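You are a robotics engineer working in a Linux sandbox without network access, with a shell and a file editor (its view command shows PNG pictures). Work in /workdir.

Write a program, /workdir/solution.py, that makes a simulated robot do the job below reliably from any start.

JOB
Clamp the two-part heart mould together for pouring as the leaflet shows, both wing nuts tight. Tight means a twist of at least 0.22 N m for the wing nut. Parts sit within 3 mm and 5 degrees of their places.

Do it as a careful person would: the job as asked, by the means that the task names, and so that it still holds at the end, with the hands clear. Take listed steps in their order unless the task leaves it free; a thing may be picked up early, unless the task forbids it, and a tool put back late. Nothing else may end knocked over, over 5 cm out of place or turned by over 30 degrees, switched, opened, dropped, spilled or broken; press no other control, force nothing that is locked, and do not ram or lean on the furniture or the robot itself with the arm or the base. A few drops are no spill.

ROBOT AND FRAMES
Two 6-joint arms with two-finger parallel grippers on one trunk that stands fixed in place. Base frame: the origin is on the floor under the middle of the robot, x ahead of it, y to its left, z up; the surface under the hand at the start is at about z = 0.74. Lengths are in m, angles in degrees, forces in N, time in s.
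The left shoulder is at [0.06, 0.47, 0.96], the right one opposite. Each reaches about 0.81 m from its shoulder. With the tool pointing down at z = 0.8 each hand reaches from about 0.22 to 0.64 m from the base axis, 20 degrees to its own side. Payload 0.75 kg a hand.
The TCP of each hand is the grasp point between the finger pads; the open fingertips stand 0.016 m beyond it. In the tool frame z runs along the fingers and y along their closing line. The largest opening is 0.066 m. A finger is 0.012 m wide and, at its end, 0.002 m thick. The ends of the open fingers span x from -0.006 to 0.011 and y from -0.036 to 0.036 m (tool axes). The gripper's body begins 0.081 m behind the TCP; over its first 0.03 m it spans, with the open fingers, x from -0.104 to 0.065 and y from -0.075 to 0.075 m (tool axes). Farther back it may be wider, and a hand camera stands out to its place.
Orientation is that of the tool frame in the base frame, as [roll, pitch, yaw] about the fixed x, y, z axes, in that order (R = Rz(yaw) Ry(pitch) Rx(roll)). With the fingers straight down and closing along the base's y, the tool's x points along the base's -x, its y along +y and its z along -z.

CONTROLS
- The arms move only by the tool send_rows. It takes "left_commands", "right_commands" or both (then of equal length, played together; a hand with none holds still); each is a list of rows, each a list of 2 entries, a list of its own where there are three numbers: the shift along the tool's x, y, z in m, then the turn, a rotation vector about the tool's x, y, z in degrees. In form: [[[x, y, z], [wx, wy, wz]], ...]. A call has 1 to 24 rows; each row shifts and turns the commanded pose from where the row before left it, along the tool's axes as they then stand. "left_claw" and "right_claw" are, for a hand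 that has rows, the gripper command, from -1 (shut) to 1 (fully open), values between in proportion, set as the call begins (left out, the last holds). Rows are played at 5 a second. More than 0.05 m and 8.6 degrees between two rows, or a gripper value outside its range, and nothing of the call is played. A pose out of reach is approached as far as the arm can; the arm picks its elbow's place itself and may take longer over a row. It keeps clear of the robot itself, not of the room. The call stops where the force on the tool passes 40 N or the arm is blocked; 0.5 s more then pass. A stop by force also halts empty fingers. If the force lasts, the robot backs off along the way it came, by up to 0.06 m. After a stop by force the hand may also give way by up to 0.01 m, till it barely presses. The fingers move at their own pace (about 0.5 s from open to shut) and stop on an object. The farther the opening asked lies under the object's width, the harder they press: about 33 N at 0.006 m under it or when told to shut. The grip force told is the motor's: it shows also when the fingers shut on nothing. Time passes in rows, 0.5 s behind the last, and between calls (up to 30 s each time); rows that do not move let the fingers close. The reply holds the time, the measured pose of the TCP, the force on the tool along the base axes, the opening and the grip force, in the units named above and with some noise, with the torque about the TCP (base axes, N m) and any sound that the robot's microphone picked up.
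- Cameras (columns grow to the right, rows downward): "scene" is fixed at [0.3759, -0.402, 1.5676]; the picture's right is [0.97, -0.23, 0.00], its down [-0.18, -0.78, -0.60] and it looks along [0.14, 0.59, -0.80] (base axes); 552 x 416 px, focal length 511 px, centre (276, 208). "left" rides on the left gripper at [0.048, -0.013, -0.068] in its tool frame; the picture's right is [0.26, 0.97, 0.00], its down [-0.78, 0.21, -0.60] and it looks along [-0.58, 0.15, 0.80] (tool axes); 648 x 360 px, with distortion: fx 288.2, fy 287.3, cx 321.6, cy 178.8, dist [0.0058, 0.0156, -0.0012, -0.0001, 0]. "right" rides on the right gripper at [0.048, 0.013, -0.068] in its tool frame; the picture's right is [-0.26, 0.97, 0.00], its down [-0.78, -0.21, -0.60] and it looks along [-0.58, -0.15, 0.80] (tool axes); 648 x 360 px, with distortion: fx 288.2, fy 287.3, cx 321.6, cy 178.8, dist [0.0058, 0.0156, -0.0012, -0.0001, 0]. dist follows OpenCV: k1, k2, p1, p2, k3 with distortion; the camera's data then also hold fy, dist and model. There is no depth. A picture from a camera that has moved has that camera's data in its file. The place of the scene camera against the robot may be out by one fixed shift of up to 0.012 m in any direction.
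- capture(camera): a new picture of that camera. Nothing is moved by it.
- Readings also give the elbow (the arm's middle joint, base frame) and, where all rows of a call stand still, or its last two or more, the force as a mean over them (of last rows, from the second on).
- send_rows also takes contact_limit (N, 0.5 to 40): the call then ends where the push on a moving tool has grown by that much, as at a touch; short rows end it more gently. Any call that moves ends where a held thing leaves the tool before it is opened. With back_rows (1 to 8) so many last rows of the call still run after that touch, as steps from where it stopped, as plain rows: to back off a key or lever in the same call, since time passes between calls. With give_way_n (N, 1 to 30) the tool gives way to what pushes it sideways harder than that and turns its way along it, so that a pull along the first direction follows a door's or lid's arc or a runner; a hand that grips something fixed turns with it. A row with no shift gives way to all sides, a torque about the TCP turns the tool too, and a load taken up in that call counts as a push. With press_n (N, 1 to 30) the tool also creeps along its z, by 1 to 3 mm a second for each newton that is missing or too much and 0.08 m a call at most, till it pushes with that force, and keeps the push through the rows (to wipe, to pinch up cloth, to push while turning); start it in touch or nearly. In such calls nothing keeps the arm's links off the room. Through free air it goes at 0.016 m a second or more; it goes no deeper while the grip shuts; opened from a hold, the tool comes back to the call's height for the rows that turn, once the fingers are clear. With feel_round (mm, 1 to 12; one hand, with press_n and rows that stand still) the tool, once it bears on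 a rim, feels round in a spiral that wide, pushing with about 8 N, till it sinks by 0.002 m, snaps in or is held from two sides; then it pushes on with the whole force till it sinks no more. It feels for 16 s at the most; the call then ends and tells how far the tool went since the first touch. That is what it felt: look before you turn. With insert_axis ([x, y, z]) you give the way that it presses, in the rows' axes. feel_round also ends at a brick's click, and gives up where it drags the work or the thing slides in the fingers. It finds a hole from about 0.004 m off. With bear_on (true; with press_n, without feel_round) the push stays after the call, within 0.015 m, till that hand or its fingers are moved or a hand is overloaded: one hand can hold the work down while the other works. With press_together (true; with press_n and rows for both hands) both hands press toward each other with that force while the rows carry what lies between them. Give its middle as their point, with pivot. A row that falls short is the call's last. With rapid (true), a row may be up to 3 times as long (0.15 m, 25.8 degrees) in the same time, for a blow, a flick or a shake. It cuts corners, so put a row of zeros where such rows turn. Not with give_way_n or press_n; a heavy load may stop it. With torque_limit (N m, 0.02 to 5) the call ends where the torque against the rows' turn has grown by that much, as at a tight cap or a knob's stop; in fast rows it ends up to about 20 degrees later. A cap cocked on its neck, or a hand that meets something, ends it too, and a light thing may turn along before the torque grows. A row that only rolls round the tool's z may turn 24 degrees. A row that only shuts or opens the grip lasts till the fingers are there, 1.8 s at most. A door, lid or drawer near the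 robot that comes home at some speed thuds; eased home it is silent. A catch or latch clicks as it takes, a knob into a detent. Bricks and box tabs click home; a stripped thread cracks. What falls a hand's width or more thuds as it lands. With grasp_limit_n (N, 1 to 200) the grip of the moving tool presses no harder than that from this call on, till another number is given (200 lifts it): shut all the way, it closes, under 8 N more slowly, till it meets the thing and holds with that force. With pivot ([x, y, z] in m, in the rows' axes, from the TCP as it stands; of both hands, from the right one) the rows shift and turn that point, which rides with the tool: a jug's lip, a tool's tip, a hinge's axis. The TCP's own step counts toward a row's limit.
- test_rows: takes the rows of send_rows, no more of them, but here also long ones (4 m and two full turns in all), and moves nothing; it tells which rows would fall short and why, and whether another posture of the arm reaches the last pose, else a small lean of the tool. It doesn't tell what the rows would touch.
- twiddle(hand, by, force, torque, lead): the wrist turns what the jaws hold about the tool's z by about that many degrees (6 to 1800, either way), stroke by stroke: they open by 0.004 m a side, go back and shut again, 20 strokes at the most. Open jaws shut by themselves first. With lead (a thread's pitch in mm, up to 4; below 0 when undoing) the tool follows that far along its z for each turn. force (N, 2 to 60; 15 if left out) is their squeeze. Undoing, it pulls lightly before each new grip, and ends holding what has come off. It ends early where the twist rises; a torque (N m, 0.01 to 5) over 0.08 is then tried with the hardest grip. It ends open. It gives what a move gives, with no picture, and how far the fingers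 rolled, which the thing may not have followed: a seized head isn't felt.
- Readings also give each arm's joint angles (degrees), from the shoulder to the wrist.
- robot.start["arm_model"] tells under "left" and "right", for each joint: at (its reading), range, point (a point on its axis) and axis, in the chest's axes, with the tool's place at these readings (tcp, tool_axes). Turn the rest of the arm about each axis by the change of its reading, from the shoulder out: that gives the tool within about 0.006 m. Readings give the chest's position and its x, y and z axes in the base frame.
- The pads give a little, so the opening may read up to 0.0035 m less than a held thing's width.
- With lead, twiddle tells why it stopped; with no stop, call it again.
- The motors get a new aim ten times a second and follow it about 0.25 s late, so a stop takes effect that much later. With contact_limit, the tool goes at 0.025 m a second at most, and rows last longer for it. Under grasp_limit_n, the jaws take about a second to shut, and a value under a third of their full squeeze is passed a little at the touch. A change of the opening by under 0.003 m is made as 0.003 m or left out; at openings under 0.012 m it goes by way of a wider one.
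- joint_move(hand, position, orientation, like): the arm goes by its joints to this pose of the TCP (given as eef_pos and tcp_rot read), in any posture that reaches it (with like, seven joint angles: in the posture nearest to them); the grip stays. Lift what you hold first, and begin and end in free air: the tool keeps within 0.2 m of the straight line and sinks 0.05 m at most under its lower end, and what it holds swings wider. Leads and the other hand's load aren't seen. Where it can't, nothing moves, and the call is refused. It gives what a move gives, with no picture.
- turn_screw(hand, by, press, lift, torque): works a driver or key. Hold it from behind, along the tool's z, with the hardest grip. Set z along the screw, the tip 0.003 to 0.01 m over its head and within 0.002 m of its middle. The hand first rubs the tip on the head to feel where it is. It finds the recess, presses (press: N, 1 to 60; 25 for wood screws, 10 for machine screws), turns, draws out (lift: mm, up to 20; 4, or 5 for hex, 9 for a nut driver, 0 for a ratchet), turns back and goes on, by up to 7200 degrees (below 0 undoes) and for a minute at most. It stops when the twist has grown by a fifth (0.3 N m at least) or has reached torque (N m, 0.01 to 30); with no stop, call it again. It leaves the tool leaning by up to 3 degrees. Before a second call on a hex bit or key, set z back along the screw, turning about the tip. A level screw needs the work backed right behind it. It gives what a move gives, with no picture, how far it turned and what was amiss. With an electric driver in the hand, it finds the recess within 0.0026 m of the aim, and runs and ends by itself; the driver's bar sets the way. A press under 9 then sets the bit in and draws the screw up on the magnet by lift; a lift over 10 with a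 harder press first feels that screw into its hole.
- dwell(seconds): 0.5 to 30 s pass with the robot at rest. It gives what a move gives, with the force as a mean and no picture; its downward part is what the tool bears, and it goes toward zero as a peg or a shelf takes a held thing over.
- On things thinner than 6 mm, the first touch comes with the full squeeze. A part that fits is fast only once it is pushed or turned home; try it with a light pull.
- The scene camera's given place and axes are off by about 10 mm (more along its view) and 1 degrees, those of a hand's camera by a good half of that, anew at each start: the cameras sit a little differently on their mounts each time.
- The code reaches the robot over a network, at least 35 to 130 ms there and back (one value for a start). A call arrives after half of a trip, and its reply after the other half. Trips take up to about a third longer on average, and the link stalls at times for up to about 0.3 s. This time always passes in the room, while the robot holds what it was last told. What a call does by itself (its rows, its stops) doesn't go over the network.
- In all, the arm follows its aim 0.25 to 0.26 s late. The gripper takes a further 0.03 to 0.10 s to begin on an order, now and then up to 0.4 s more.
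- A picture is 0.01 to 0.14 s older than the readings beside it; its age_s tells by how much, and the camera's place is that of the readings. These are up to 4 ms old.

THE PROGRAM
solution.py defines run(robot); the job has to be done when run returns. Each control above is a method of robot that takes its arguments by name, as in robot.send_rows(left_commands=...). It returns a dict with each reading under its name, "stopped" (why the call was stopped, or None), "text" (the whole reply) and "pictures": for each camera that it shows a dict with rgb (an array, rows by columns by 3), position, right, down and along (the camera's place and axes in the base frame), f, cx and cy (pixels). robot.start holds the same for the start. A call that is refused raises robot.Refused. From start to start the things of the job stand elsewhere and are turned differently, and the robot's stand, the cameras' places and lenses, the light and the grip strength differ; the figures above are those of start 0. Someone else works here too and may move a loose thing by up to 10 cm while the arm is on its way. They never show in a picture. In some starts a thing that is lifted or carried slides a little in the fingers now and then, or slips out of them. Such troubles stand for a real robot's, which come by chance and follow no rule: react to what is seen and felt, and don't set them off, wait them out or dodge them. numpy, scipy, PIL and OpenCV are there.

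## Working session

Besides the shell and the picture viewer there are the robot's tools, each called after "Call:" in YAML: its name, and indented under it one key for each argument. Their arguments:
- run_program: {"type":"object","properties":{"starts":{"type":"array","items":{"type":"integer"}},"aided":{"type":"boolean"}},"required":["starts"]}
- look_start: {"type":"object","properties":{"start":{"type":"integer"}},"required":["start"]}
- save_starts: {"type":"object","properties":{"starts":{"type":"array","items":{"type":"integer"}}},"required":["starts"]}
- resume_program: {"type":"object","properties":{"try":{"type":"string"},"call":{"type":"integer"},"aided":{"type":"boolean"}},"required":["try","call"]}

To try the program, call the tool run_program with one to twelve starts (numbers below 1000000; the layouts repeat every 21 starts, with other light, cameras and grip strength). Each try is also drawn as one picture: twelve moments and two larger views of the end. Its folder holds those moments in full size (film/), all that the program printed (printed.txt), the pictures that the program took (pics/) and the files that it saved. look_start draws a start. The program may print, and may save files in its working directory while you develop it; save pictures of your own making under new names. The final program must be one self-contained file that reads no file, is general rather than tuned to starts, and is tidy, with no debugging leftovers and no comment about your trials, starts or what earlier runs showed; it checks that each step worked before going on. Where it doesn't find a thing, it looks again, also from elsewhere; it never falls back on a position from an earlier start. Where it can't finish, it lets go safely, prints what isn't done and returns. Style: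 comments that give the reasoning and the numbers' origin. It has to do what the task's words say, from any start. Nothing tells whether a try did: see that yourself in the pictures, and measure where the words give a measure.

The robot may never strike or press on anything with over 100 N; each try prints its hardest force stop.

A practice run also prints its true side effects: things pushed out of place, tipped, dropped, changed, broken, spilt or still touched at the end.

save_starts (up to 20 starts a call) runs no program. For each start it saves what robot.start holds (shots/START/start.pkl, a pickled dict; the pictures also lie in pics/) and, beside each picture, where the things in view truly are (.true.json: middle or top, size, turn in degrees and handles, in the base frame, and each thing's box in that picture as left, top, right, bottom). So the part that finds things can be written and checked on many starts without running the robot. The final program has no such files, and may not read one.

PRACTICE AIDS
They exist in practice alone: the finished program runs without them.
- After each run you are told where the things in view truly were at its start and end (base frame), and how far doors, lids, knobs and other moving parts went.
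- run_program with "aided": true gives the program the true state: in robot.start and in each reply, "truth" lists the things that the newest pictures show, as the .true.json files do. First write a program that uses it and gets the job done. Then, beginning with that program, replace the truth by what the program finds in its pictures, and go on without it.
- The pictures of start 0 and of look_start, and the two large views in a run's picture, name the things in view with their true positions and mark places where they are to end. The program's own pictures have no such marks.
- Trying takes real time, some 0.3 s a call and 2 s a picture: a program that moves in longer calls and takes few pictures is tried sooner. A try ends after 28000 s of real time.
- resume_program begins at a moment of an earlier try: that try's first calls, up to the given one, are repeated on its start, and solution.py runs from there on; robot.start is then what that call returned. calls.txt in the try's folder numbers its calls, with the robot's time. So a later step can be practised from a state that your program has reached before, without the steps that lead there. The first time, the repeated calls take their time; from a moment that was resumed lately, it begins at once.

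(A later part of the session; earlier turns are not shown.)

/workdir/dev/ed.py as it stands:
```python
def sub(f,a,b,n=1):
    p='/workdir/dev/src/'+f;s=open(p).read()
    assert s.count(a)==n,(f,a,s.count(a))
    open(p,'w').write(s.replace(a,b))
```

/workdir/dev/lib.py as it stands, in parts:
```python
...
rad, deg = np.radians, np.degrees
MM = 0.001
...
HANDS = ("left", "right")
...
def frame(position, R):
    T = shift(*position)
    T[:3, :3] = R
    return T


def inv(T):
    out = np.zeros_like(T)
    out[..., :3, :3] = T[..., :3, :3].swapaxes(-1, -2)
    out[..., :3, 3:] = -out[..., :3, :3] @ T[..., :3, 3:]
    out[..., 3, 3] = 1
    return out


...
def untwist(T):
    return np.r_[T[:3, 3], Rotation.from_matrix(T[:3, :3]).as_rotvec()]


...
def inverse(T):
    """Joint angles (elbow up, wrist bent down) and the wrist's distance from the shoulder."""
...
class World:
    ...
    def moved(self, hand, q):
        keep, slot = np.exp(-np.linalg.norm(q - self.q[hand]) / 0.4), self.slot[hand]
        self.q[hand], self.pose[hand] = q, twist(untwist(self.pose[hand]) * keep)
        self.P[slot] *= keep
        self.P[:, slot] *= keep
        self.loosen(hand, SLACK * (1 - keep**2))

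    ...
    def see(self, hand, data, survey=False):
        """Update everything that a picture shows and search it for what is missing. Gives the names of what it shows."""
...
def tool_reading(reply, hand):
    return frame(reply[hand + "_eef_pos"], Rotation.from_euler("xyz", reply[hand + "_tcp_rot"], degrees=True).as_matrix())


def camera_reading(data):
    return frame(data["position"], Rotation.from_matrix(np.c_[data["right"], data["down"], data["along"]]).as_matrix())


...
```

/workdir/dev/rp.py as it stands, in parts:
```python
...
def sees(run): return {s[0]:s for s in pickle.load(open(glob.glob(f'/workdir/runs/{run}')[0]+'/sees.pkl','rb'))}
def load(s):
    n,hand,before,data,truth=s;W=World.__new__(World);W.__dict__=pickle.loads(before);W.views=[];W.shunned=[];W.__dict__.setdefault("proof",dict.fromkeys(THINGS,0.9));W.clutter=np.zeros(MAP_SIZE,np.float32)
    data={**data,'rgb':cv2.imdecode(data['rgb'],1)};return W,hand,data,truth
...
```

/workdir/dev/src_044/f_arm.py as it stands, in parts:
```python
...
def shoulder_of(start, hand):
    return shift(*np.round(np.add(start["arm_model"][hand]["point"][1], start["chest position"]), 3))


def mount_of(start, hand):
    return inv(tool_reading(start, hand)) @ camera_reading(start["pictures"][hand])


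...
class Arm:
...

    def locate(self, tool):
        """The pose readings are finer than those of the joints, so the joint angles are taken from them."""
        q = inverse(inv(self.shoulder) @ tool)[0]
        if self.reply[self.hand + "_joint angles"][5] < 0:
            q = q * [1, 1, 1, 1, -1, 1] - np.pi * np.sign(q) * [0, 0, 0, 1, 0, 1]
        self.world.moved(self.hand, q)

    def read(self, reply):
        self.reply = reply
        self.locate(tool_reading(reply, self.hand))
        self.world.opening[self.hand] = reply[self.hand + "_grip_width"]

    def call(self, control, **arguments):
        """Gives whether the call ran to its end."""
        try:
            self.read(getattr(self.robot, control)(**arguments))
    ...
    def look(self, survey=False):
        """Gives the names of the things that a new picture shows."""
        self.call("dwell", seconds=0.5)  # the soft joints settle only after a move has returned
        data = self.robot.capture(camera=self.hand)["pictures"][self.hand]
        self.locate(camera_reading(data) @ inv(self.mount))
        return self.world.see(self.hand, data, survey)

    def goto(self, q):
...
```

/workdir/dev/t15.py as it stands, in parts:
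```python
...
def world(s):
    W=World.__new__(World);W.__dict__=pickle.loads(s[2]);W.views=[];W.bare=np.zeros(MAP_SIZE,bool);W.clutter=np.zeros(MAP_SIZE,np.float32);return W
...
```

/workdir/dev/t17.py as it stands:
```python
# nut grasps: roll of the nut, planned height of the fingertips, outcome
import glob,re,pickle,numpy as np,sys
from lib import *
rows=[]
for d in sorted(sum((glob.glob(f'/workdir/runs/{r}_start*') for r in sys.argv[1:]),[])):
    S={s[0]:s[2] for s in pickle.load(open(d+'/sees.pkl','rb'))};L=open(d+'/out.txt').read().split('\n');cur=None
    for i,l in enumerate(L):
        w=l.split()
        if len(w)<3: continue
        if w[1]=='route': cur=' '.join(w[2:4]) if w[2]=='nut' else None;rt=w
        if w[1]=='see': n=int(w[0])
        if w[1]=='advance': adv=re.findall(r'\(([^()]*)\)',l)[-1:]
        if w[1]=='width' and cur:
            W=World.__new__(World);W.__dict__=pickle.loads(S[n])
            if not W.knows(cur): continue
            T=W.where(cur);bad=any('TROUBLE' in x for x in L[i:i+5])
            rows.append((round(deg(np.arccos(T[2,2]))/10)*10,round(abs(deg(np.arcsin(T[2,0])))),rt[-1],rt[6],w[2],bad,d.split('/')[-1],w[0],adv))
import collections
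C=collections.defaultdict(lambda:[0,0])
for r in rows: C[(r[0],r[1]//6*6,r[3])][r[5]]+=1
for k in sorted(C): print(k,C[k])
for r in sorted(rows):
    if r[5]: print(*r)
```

```bash
cd /workdir/dev; cat lj.py; cat > t20.py <<'EOF'
import pickle,sys,numpy as np
np.set_printoptions(precision=1,suppress=True,linewidth=200)
run,h,a,b=sys.argv[1],dict(l='left',r='right')[sys.argv[2]],int(sys.argv[3]),int(sys.argv[4])
for n,name,k,r in pickle.load(open(f'/workdir/runs/{run}/log.pkl','rb')):
    if a<=n<=b and h+'_eef_pos' in r: print(n,name,r.get('t'),np.array(r[h+'_eef_pos'])*1e3,np.array(r[h+'_joint angles']),np.array(r[h+'_contact_force']), np.array(k.get('like',[])))
EOF
python t20.py 044_start96 l 296 318; python t20.py 044_start94 l 189 216
```

```text
# lj.py run hand n0 n1: command - reading per joint, force
import sys,pickle,glob,numpy as np
from lib import *
np.set_printoptions(precision=2,suppress=True,linewidth=220,formatter={'float':lambda x:f'{x:6.2f}'})
run,h,a,b=sys.argv[1:5];h=dict(l='left',r='right')[h]
sh=shift(0.06,0.47*(1 if h=='left' else -1),0.96)
for n,nm,k,r in pickle.load(open(glob.glob('/workdir/runs/'+run)[0]+'/log.pkl','rb')):
    if int(a)<=n<=int(b):
        if nm=='capture': print(n,'   ',*[f"{t['name'][-8:]} {np.array(t['centre'])*1e3} y{t['yaw']} t{t['tilt']}" for t in r.get('truth',[]) if any(w in t['name'] for w in sys.argv[5:])])
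        elif nm=='joint_move':
            m=np.array([-1,1,1,-1,1,-1] if h=='left' else [1]*6)
            c=np.delete(k['like'],2)*m;q=np.delete(r[h+'_joint angles'],2)*m
            print(n,'cmd',c[:5],'c-q',(c-q)[:6],'p',np.array(r[h+'_eef_pos'])*1e3,'F',np.array(r[h+'_contact_force']).round(1))
296 joint_move 261.6 [442.6   5.8 801.6] [  53.3   57.9    0.    45.8   -8.9   69.6 -137.5] [ 1.8 -2.2  3.5] [  53.2   57.2    0.    46.1   -9.2   69.1 -137.1]
297 joint_move 262.3 [442.8   5.8 801.3] [  53.2   57.7    0.    46.4   -8.9   69.  -137.4] [ 5.1 -8.8  9.4] [  53.2   57.2    0.    46.2   -8.8   68.7 -137.2]
298 dwell 263.4 [442.9   5.7 801.3] [  53.2   57.6    0.    46.4   -8.9   69.  -137.5] [ 3.8 -5.4  7.9] []
300 joint_move 264.4 [444.9   2.8 811.3] [  53.3   57.7    0.    44.3   -8.9   70.6 -137.2] [-5.4  7.9 -4. ] [  53.2   55.6    0.    44.    -8.8   70.2 -137.2]
301 joint_move 265.1 [444.5   2.5 812. ] [  53.3   57.7    0.    44.1   -8.7   70.9 -137.6] [-0.5  1.9 -3.6] [  53.2   55.6    0.    44.    -8.6   70.8 -137.6]
302 joint_move 265.9 [442.9   3.8 809.8] [  53.3   57.7    0.    44.6   -8.6   70.9 -137.6] [ 11.2 -14.3  -3.7] [  53.2   55.6    0.    44.    -8.5   71.3 -137.6]
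303 dwell 266.9 [442.8   3.9 809.8] [  53.3   57.6    0.    44.7   -8.6   70.9 -137.6] [  9.7 -14.2  -3.7] []
305 joint_move 267.9 [444.5   2.9 810.1] [  53.3   57.6    0.    44.8   -8.8   70.2 -137.5] [ 6.6 -9.  -2.8] [  53.2   55.5    0.    45.2   -9.1   69.5 -137.2]
306 joint_move 268.7 [443.2   4.3 806.5] [  53.3   57.6    0.    45.5   -8.8   69.8 -137.5] [  9.7 -13.3  -4.4] [  53.2   55.5    0.    45.2   -8.8   70.  -137.3]
307 joint_move 269.5 [443.1   4.3 806.6] [  53.3   57.6    0.    45.5   -8.7   69.8 -137.5] [  7.1 -10.6  -4.1] [  53.2   55.5    0.    45.2   -8.7   70.  -137.2]
308 dwell 270.5 [443.1   4.3 806.8] [  53.3   57.5    0.    45.5   -8.7   69.8 -137.5] [  7.3 -10.1  -3. ] []
310 joint_move 271.5 [443.2   3.6 807. ] [  53.2   57.5    0.    45.6   -8.6   69.6 -137.5] [  8.3 -12.   -3.2] [  53.2   55.4    0.    45.3   -8.8   69.4 -137.2]
311 joint_move 272.3 [443.2   3.6 807.1] [  53.2   57.5    0.    45.6   -8.6   69.6 -137.5] [  8.7 -11.   -3. ] [  53.2   55.4    0.    45.3   -8.8   69.6 -137.2]
312 joint_move 273.0 [442.8   4.1 805.8] [  53.2   57.5    0.    45.9   -8.6   69.4 -137. ] [ 11.3 -14.2  -3.7] [  53.2   55.4    0.    45.3   -8.8   69.8 -137.1]
313 dwell 274.1 [442.8   4.2 805.9] [  53.2   57.4    0.    46.    -8.6   69.4 -137. ] [  9.4 -14.8  -3.6] []
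315 joint_move 275.1 [442.7   4.3 806.1] [  53.2   57.4    0.    45.9   -8.6   69.4 -137.4] [ 0.   1.  -3.5] [  53.2   55.3    0.    45.4   -8.8   69.3 -137.5]
316 dwell 276.1 [443.1   4.1 806.2] [  53.2   57.4    0.    45.9   -8.6   69.4 -137.4] [-0.2 -0.1 -4. ] []
318 send_rows 277.7 [443.1   4.  806.9] [  53.2   57.4    0.    45.8   -8.6   69.5 -137.4] [-2.1  3.3 -3. ] []
189 joint_move 184.7 [334.2  18.6 794.2] [ 57.8  42.4   0.   77.4   3.   54.  148.1] [-3.9  6.2  8.1] [ 57.9  42.2   0.   77.4   3.   53.6 148.1]
190 dwell 185.8 [334.1  18.5 794.2] [ 57.8  42.4   0.   77.4   3.1  54.1 148. ] [-3.9  6.3  9.9] []
192 joint_move 186.8 [333.4  18.8 795.4] [ 57.8  42.3   0.   77.4   3.1  54.4 148.2] [ 7.1 -9.8 -6.4] [ 57.9  39.9   0.   77.3   2.9  54.6 148.3]
193 joint_move 187.6 [333.4  19.1 795.8] [ 57.8  42.2   0.   77.4   3.1  54.5 148.2] [ 4.1 -6.7 -5.7] [ 57.9  39.9   0.   77.3   2.7  54.5 148.2]
194 joint_move 188.4 [333.9  19.8 795.2] [ 57.8  42.1   0.   77.7   2.8  54.1 148. ] [  6.9 -10.6  -5. ] [ 57.9  39.9   0.   77.3   2.5  54.4 148.1]
195 joint_move 189.2 [334.   19.8 795.3] [ 57.8  42.1   0.   77.7   2.8  54.1 148. ] [ 3.2 -4.6 -5.1] [ 57.9  39.9   0.   77.3   2.6  54.2 148.2]
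196 joint_move 189.9 [334.   19.8 795.6] [ 57.8  42.    0.   77.7   2.8  54.1 148. ] [ 3.1 -3.4 -5.1] [ 57.9  39.9   0.   77.3   2.8  54.  148.2]
197 joint_move 190.7 [334.1  19.6 796. ] [ 57.8  42.    0.   77.7   2.8  54.2 148. ] [-0.3  0.3 -5.5] [ 57.9  39.9   0.   77.3   3.   53.9 148.3]
198 joint_move 191.6 [334.9  17.9 796.3] [ 57.8  42.    0.   77.7   2.8  53.6 148.3] [ 5.6 -9.8 -5.6] [ 57.9  39.9   0.   77.3   3.1  53.7 148.3]
199 dwell 192.6 [334.9  17.9 796.5] [ 57.8  42.    0.   77.7   2.8  53.6 148.3] [ 4.2 -8.7 -4.5] []
201 joint_move 193.6 [332.5  20.1 796.4] [ 57.8  41.9   0.   77.7   3.1  54.5 147.8] [ 0.1  0.  -5.1] [ 57.9  39.9   0.   77.3   3.1  54.6 148.1]
202 joint_move 194.4 [333.5  20.7 796.7] [ 57.8  41.9   0.   77.7   2.8  54.5 148.5] [ 1.7 -0.7 -4.2] [ 57.9  39.9   0.   77.3   2.8  54.1 148.3]
203 joint_move 195.2 [333.8  19.3 797. ] [ 57.8  41.9   0.   77.7   2.9  54.2 148. ] [ 2.5 -3.5 -4.7] [ 57.9  39.9   0.   77.3   3.   53.7 147.9]
204 dwell 196.3 [333.9  19.1 797.3] [ 57.8  41.9   0.   77.7   2.9  54.2 148. ] [ 1.8 -1.8 -3.6] []
206 joint_move 197.3 [334.4  18.8 797.6] [ 57.8  41.9   0.   77.6   2.9  54.1 148. ] [ 4.1 -5.7 -4.3] [ 57.9  39.9   0.   77.3   3.   54.1 148.3]
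207 dwell 198.4 [334.4  18.7 797.8] [ 57.8  41.8   0.   77.6   2.9  54.1 148. ] [ 2.8 -5.6 -3.1] []
209 joint_move 199.4 [333.   20.4 794.4] [ 57.8  42.2   0.   77.7   2.9  54.4 148.3] [-1.9  3.1  2.6] [ 57.9  41.7   0.   77.3   3.   54.6 148.3]
210 joint_move 200.2 [333.1  20.3 794.6] [ 57.8  42.3   0.   77.4   2.9  54.7 148.3] [-6.1  9.   3.2] [ 57.9  41.7   0.   77.3   3.   54.1 148.1]
211 joint_move 201.0 [334.4  18.6 794.4] [ 57.8  42.3   0.   77.4   2.9  54.  148. ] [-2.9  5.5  2.8] [ 57.9  41.7   0.   77.3   2.9  53.7 147.9]
212 joint_move 201.8 [334.4  18.6 794.4] [ 57.8  42.3   0.   77.4   2.9  54.  148. ] [-0.9 -0.1  2.3] [ 57.9  41.7   0.   77.3   3.   53.8 147.9]
213 joint_move 202.6 [334.4  18.6 794.3] [ 57.8  42.3   0.   77.4   2.9  54.  148. ] [-0.2  0.5  3.7] [ 57.9  41.7   0.   77.3   3.   54.  148. ]
214 joint_move 203.4 [334.4  18.6 794.3] [ 57.8  42.3   0.   77.4   2.9  54.  148. ] [-0.4  3.4  1.7] [ 57.9  41.7   0.   77.3   3.   54.1 148. ]
215 joint_move 204.2 [334.2  18.7 794.2] [ 57.8  42.4   0.   77.4   3.   54.1 148.2] [-2.4  3.4  2.9] [ 57.9  41.7   0.   77.3   3.   54.3 148.1]
216 dwell 205.2 [334.2  18.7 794.2] [ 57.8  42.4   0.   77.4   3.   54.1 148.2] [-2.2  3.5  2.1] []
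```

```bash
cd /workdir/dev; cat > t21.py <<'EOF'
# camera reading against tool reading of the dwell before it
import pickle,glob,sys,numpy as np
from lib import *
np.set_printoptions(precision=2,suppress=True,linewidth=200)
for d in sorted(glob.glob('/workdir/runs/044_start*')):
    log={n:r for n,nm,k,r in pickle.load(open(d+'/log.pkl','rb'))};SS=pickle.load(open(d+'/sees.pkl','rb'))
    for h in HANDS:
        M=[];E=[]
        for s in SS:
            if s[1]==h:
                m=inv(tool_reading(log[s[0]-1],h))@camera_reading(s[3]);M.append(m)
        if not M: continue
        W=pickle.loads(SS[0][2]);m0=W['pose'][h+' camera']
        D=np.array([untwist(m@inv(m0)) for m in M])/[MM,MM,MM,*rad([1,1,1])]
        print(d[-8:],h[0],len(M),D.mean(0),D.std(0))
EOF
OMP_NUM_THREADS=1 python t21.py; grep -n "def difference" -A6 src/a_geom.py;  grep -n "def untwist" -A6 src/a_geom.py
```

```text
start101 l 45 [ 0.5   1.15  0.27  0.02 -0.01 -0.06] [0.55 0.54 0.25 0.05 0.04 0.03]
start101 r 86 [-0.41 -0.58  0.28  0.04 -0.01 -0.03] [0.34 0.41 0.18 0.06 0.04 0.03]
start102 l 116 [ 0.32  0.76 -0.02 -0.    0.02 -0.01] [0.57 0.73 0.25 0.05 0.05 0.03]
start102 r 18 [-0.27  0.11  0.09  0.09  0.02  0.  ] [0.21 0.37 0.16 0.07 0.05 0.03]
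start104 l 56 [ 0.02  0.22 -0.32 -0.04  0.    0.04] [0.57 0.41 0.15 0.03 0.03 0.03]
start104 r 60 [-0.51 -0.31 -0.15 -0.   -0.07  0.03] [0.29 0.38 0.2  0.04 0.03 0.03]
start181 l 41 [ 0.65 -0.51  0.01  0.02  0.01 -0.01] [0.39 0.51 0.21 0.05 0.05 0.03]
start181 r 100 [-0.31  0.42  0.06 -0.02  0.01 -0.04] [0.34 0.25 0.2  0.06 0.05 0.03]
_start85 l 69 [-0.56 -0.32 -0.05 -0.08 -0.04  0.04] [0.58 0.48 0.26 0.07 0.07 0.03]
_start85 r 53 [ 0.37  0.1   0.19 -0.08 -0.07 -0.05] [0.25 0.36 0.16 0.06 0.08 0.03]
_start89 l 25 [-0.04  0.8   0.12 -0.01  0.02 -0.01] [0.68 0.55 0.26 0.07 0.05 0.04]
_start89 r 124 [-0.23 -0.02 -0.14 -0.03  0.04 -0.01] [0.26 0.29 0.18 0.05 0.04 0.03]
_start90 l 55 [-0.88 -0.88 -0.1  -0.08  0.01 -0.03] [0.53 0.61 0.23 0.05 0.05 0.03]
_start90 r 60 [ 0.41  0.32 -0.16 -0.03  0.    0.06] [0.34 0.35 0.22 0.05 0.04 0.03]
_start93 l 30 [ 0.19 -1.18 -0.21  0.01  0.02  0.01] [0.67 0.53 0.24 0.04 0.03 0.03]
_start93 r 97 [ 0.65  0.19  0.11  0.03  0.03 -0.03] [0.26 0.37 0.16 0.03 0.03 0.03]
_start94 l 48 [ 1.02 -0.21  0.05  0.02 -0.01  0.01] [0.52 0.78 0.21 0.03 0.03 0.02]
_start94 r 67 [-0.33 -0.01  0.1   0.02  0.   -0.04] [0.43 0.38 0.18 0.04 0.04 0.03]
_start96 l 75 [0.7  0.86 0.11 0.02 0.03 0.05] [0.63 0.59 0.23 0.06 0.05 0.03]
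_start96 r 90 [-0.63 -0.09 -0.12  0.08  0.07  0.04] [0.33 0.4  0.21 0.05 0.05 0.03]
_start98 l 50 [ 0.11  0.74  0.07  0.01 -0.01 -0.02] [0.48 0.57 0.21 0.03 0.04 0.03]
_start98 r 75 [-0.47 -0.18 -0.3   0.   -0.03  0.02] [0.36 0.44 0.21 0.04 0.04 0.03]
_start99 l 24 [ 0.78  0.1   0.1  -0.07  0.01 -0.01] [0.62 0.44 0.26 0.05 0.05 0.03]
_start99 r 102 [-0.27  0.26  0.32 -0.01  0.    0.03] [0.32 0.34 0.18 0.04 0.05 0.03]
62:def untwist(T):
63-    return np.r_[T[:3, 3], Rotation.from_matrix(T[:3, :3]).as_rotvec()]
64-
65-
66-def raised(T, dz):
67-    return shift(z=dz) @ T
68-
```

```bash
cd /workdir/dev; cat > t22.py <<'EOF'
# camera reading against tool reading: mount + shift in the base frame?
import pickle,glob,sys,numpy as np
from lib import *
np.set_printoptions(precision=2,suppress=True,linewidth=200)
for d in sorted(glob.glob('/workdir/runs/044_start*')):
    log={n:r for n,nm,k,r in pickle.load(open(d+'/log.pkl','rb'))};SS=pickle.load(open(d+'/sees.pkl','rb'))
    for h in HANDS:
        A=[];B=[];P=[]
        for s in SS:
            if s[1]==h:
                T=tool_reading(log[s[0]-1],h);A.append(np.c_[T[:3,:3],np.eye(3)]);B.append(np.array(s[3]['position'])-T[:3,3]);P.append(T[:3,3])
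        A=np.vstack(A);B=np.hstack(B)*1e3;x=np.linalg.lstsq(A,B,rcond=None)[0];r=(A@x-B).reshape(-1,3)
        print(d[-8:],h[0],len(r),x,r.std(0))
print({k:v for k,v in SS[0][3].items() if k!='rgb'})
EOF
OMP_NUM_THREADS=1 python t22.py
```

```text
start101 l 45 [ 47.52 -12.56 -67.74  -0.15  -0.85  -0.53] [0.16 0.14 0.16]
start101 r 86 [ 47.54  12.58 -67.82  -0.11   0.46  -0.23] [0.15 0.15 0.15]
start102 l 116 [ 47.51 -12.58 -67.83   0.65  -0.64  -0.68] [0.17 0.16 0.14]
start102 r 18 [ 47.49  12.56 -67.89  -0.42   0.19  -0.25] [0.16 0.15 0.14]
start104 l 56 [ 47.52 -12.61 -68.13   0.27  -0.72  -0.89] [0.11 0.17 0.15]
start104 r 60 [ 47.51  12.63 -67.91  -0.28   0.35  -0.28] [0.17 0.13 0.15]
start181 l 41 [ 47.55 -12.57 -67.94   0.59   0.3   -0.58] [0.14 0.15 0.16]
start181 r 100 [ 47.5   12.6  -67.9   -0.22  -0.27  -0.2 ] [0.14 0.13 0.16]
_start85 l 69 [ 47.52 -12.58 -67.85  -0.59   0.51  -0.59] [0.15 0.15 0.16]
_start85 r 53 [ 47.52  12.57 -67.85   0.39  -0.13  -0.22] [0.16 0.15 0.15]
_start89 l 25 [ 47.54 -12.6  -67.7   -0.13  -0.86  -0.65] [0.19 0.15 0.15]
_start89 r 124 [ 47.52  12.59 -67.82  -0.12   0.48  -0.21] [0.16 0.15 0.16]
_start90 l 55 [ 47.54 -12.58 -67.81  -0.11   1.05  -0.74] [0.15 0.14 0.14]
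_start90 r 60 [ 47.56  12.59 -67.76   0.31  -0.49  -0.21] [0.14 0.15 0.15]
_start93 l 30 [ 47.57 -12.64 -67.99  -0.15   0.88  -0.77] [0.2  0.16 0.17]
_start93 r 97 [ 47.51  12.59 -67.82   0.24  -0.43  -0.21] [0.14 0.16 0.15]
_start94 l 48 [ 47.59 -12.53 -67.87   1.02  -0.08  -0.77] [0.18 0.14 0.12]
_start94 r 67 [ 47.54  12.56 -67.95  -0.51  -0.15  -0.36] [0.17 0.15 0.14]
_start96 l 75 [ 47.53 -12.6  -67.83   0.67  -0.66  -0.73] [0.16 0.15 0.15]
_start96 r 90 [ 47.53  12.58 -67.83  -0.49   0.17  -0.25] [0.15 0.15 0.15]
_start98 l 50 [ 47.57 -12.6  -67.88   0.34  -0.93  -0.8 ] [0.13 0.17 0.15]
_start98 r 75 [ 47.51  12.59 -67.88  -0.33   0.41  -0.3 ] [0.16 0.17 0.16]
_start99 l 24 [ 47.52 -12.6  -67.88   0.75  -0.11  -0.62] [0.13 0.14 0.14]
_start99 r 102 [ 47.49  12.59 -67.91  -0.38  -0.13  -0.26] [0.15 0.17 0.16]
{'position': array([ 0.23, -0.29,  1.07]), 'right': array([-0.71,  0.7 , -0.05]), 'down': array([0.61, 0.65, 0.45]), 'along': array([ 0.35,  0.29, -0.89]), 'f': 288.2, 'cx': 321.6, 'cy': 178.8, 'fy': 287.3, 'dist': array([ 0.01,  0.02, -0.  , -0.  ,  0.  ]), 'model': 'radial', 'age_s': 0.034}
```

```bash
cd /workdir/dev; ls -d src_*; for v in src_040 src_041 src_042; do [ -d $v ] && (echo $v; grep -n "rolled onto" -A6 $v/e_plan.py); done; OMP_NUM_THREADS=1 python t17.py 040 041 042 2>&1 | tail -32; grep -n "mount\|camera_reading" src/*.py
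```

```text
src_034
src_035
src_036
src_037
src_039
src_042
src_042b
src_043
src_043pre
src_044
src_042
233:        """The pose that grasps refer to. A lying nut that has rolled onto one wing is taken as if it lay level."""
234-        T = self.world.where(self.name)
235-        if self.kind == "nut" and abs(T[2, 2]) < 0.8:
236-            return T @ turn(2, -np.arctan(T[2, 0] / T[2, 1]))
237-        return T
238-
239-    def lead_to(self, goal):
(0, 0, 'False') [25, 1]
(90, 0, 'False') [17, 0]
(90, 0, 'True') [4, 0]
(90, 12, 'True') [0, 1]
(90, 18, 'False') [7, 0]
(90, 18, 'True') [1, 0]
(120, 0, 'False') [4, 0]
(120, 0, 'True') [1, 0]
0 0 0.0 False 0.0125 True 041_start67 151 ['0.7, -0.7, 1.2']
90 17 76.0 True 0.0 True 041_start70 154 ['1.5, -0.7, 2.0']
src/d_world.py:75:    def __init__(self, shoulders, mounts):
src/d_world.py:93:            self.put(hand + " camera", hand, mounts[hand], MOUNT_ERROR)
src/f_arm.py:20:def camera_reading(data):
src/f_arm.py:28:def mount_of(start, hand):
src/f_arm.py:29:    return inv(tool_reading(start, hand)) @ camera_reading(start["pictures"][hand])
src/f_arm.py:44:        self.shoulder, self.mount = shoulder_of(robot.start, hand), mount_of(robot.start, hand)
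src/f_arm.py:125:        self.locate(camera_reading(data) @ inv(self.mount))
src/g_job.py:32:        self.world = World({h: shoulder_of(robot.start, h) for h in HANDS}, {h: mount_of(robot.start, h) for h in HANDS})
```

```bash
cd /workdir/dev; cat > /tmp/e2.py <<'EOF'
from ed import sub
sub('f_arm.py','''        self.shoulder, self.mount = shoulder_of(robot.start, hand), mount_of(robot.start, hand)
''','''        self.shoulder = shoulder_of(robot.start, hand)
''')
sub('f_arm.py','''    def locate(self, tool):
        """The pose readings are finer than those of the joints, so the joint angles are taken from them."""
        q = inverse(inv(self.shoulder) @ tool)[0]
        if self.reply[self.hand + "_joint angles"][5] < 0:
            q = q * [1, 1, 1, 1, -1, 1] - np.pi * np.sign(q) * [0, 0, 0, 1, 0, 1]
        self.world.moved(self.hand, q)

    def read(self, reply):
        self.reply = reply
        self.locate(tool_reading(reply, self.hand))
        self.world.opening[self.hand] = reply[self.hand + "_grip_width"]
''','''    def read(self, reply):
        """The pose readings are finer than those of the joints, so the joint angles are taken from them."""
        q = inverse(inv(self.shoulder) @ tool_reading(reply, self.hand))[0]
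        if reply[self.hand + "_joint angles"][5] < 0:
            q = q * [1, 1, 1, 1, -1, 1] - np.pi * np.sign(q) * [0, 0, 0, 1, 0, 1]
        self.world.moved(self.hand, q)
        self.reply, self.world.opening[self.hand] = reply, reply[self.hand + "_grip_width"]
''')
sub('f_arm.py','''        data = self.robot.capture(camera=self.hand)["pictures"][self.hand]
        self.locate(camera_reading(data) @ inv(self.mount))
        return self.world.see(self.hand, data, survey)
''','''        return self.world.see(self.hand, self.robot.capture(camera=self.hand)["pictures"][self.hand], survey)
''')
sub('f_arm.py','''def camera_reading(data):
    return frame(data["position"], Rotation.from_matrix(np.c_[data["right"], data["down"], data["along"]]).as_matrix())


''','')
sub('f_arm.py','''    return inv(tool_reading(start, hand)) @ camera_reading(start["pictures"][hand])
''','''    data = start["pictures"][hand]
    axes = Rotation.from_matrix(np.c_[data["right"], data["down"], data["along"]]).as_matrix()
    return inv(tool_reading(start, hand)) @ frame(data["position"], axes)
''')
EOF
PYTHONPATH=. python /tmp/e2.py; ./mk.py tr=10 n=1400; cat src/c_vision.py | sed -n 1,80p; python - <<'EOF'
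import pickle,glob,numpy as np
# creep between dwell and the next reading at rest / picture
for d in sorted(glob.glob('/workdir/runs/044_start9*'))[:3]:
    L=pickle.load(open(d+'/log.pkl','rb'));E=[]
    for a,b in zip(L,L[1:]):
        if b[1]=='dwell' and a[1]=='joint_move':
            h=a[2]['hand'];E.append(np.array(b[3][h+'_eef_pos'])-a[3][h+'_eef_pos'])
    print(np.std(E,0)*1e3,np.mean(E,0)*1e3,np.percentile(np.abs(E),98,axis=0)*1e3)
EOF
```

```text
# ---------------------------------------------------------------- pictures

def soft(x, width):
    """0 well under zero, 1 well over it."""
    return np.clip(0.5 + x / (2 * width), 0, 1)


def washed_out(colour, clipped):
    """Overexposure bleaches a colour. So a clipped patch counts as the colour that lies in it or borders on it."""
    _, patches = cv2.connectedComponents(cv2.dilate((clipped > 0.1).astype(np.uint8), np.ones((7, 7))))
    share = np.bincount(patches.ravel(), (colour > 0.5).ravel()) / np.bincount(patches.ravel()).clip(1)
    return np.maximum(colour, clipped * (share[patches] > 0.008))


class Picture:
    """A hand camera's picture without its distortion, with a map of each colour in it."""

    def __init__(self, data, table_colour):
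        self.f, self.centre = np.array([data["f"], data["fy"]]), np.array([data["cx"], data["cy"]])
        K = np.array([[self.f[0], 0, self.centre[0]], [0, self.f[1], self.centre[1]], [0, 0, 1]])
        self.size = data["rgb"].shape[1::-1]
        maps = cv2.initUndistortRectifyMap(K, np.array(data["dist"], float), None, K, self.size, cv2.CV_32FC1)
        rgb = cv2.remap(data["rgb"].astype(np.float32), *maps, cv2.INTER_CUBIC, borderMode=cv2.BORDER_REPLICATE)
        self.rgb = cv2.GaussianBlur(rgb, (0, 0), 0.6)
        self.clear = np.ones(rgb.shape[:2], np.float32)  # 0 where the fingers are
        self.up, self.cache = np.array([data[axis][2] for axis in ("right", "down", "along")]), {}
        # Log ratios to green don't change with shade. The teal table is the reference that takes
        # the light's and the camera's cast out of them.
        smooth = np.maximum(cv2.GaussianBlur(rgb, (0, 0), 0.8), 0) + 4
        red, blue = np.log(smooth[..., 0] / smooth[..., 1]), np.log(smooth[..., 2] / smooth[..., 1])
        bright = smooth.max(2)
        teal = (red < -0.2) & (blue < 0.12) & (blue > -0.25) & (bright > 55)
        if table_colour is None or teal.mean() > 0.3:
            table_colour = [np.median(m[teal]) for m in (red, blue, bright)] if teal.any() else [-0.38, 0, 140]
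        self.table_colour = table_colour
        red, blue, bright = red - table_colour[0] - 0.33, blue - table_colour[1], bright / table_colour[2]
        warm = soft(red + 0.02, 0.08) * soft(-blue - 0.16, 0.06) * soft(-blue - 0.4 * red, 0.08)
        pale = soft(red, 0.08) * soft(-blue - 0.25 * red - 0.02, 0.05)  # a warm colour under gloss
        glare = np.clip(bright - 1.15, 0, 0.5)  # colours pale where a channel saturates
        clipped = soft(smooth - 252, 5)
        is_blue = washed_out(soft(-red - 0.15, 0.05) * soft(blue - 0.11 + 0.35 * glare, 0.05), clipped[..., 2] * soft(-red - 0.05, 0.05))
        # A pin's polished side mirrors what is round it, so all that marks it is a narrow band of more yellow than that.
        gilded = cv2.morphologyEx(red - blue, cv2.MORPH_TOPHAT, np.ones((29, 29)))
        self.colours = {
            "table": soft(-red - 0.17, 0.06) * soft(blue + 0.3, 0.06) * (1 - is_blue),
            "grey": (soft(red + 0.18, 0.06) * soft(0.13 - red, 0.1) * soft(0.16 - np.abs(blue + 0.03), 0.06)
                     * soft(bright - 0.4, 0.12)),
            "pink": washed_out(soft(red - 0.14 + 0.12 * glare, 0.08) * soft(blue + 0.25 * red, 0.08), clipped[..., 0] * soft(blue + 0.08, 0.05)),
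            "blue": is_blue,
            "tan": warm * soft(0.27 - red, 0.07),
            "brown": (pale + warm * soft(red - 0.18, 0.06) * soft(blue + 0.65, 0.12)) / 2,
            "brass": np.minimum(gilded, (1 + soft(red + 0.05, 0.1) * soft(-blue - 0.5, 0.15)) / 2),
            "orange": (pale + soft(red - 0.3 + 0.3 * glare, 0.12) * soft(-blue - 0.42 + 0.4 * glare, 0.15)) / 2,
            "dark": soft(0.6 - bright, 0.2) * soft(red + 0.25, 0.08)}

    def project(self, points):
        return points[..., :2] / np.maximum(points[..., 2:], 1e-3) * self.f + self.centre

    def sample(self, image, pixels):
        """The image's values at an array of pixels; zero outside the picture."""
        flat = np.clip(pixels, -99, 9999).astype(np.float32).reshape(-1, 2)
        rows = np.resize(flat, (len(flat) // 512 + 1, 512, 2))
        values = cv2.remap(image, rows, None, cv2.INTER_LINEAR)
        return values.reshape(-1, *image.shape[2:])[:len(flat)].reshape(pixels.shape[:-1] + image.shape[2:])

    def paint(self, image, points, value):
        """Fill the outline of a convex piece, given in the camera's frame."""
        pixels = np.clip(self.project(points), -5000, 5000).astype(np.float32)
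        cv2.fillConvexPoly(image, np.round(cv2.convexHull(pixels) * 8).astype(np.int32), value, shift=3)

    def hide_fingers(self, tool, opening):
        self.clear[:] = 1
        for piece, side in itertools.product((FINGER_TIP + FINGER_ROOT, FINGER_SHELF), (-1, 1)):
            self.paint(self.clear, apply(tool, finger(piece, side, opening) * MM), 0)
        self.clear, self.cache = cv2.erode(self.clear, np.ones((7, 7)), borderValue=0), {}

    def keep_only(self, colour):
        self.colours, self.cache = {colour: self.colours[colour]}, {}
[0.64956126 0.55432489 0.56758724] [ 0.1        -0.07894737  0.00614035] [1.674 1.448 1.574]
[0.70866364 0.41161069 0.60464548] [ 0.1328  0.0392 -0.0128] [1.852 1.264 1.704]
[0.45578916 0.61411976 0.38316438] [ 0.11150442  0.01946903 -0.01327434] [1.1   1.576 1.1  ]
```

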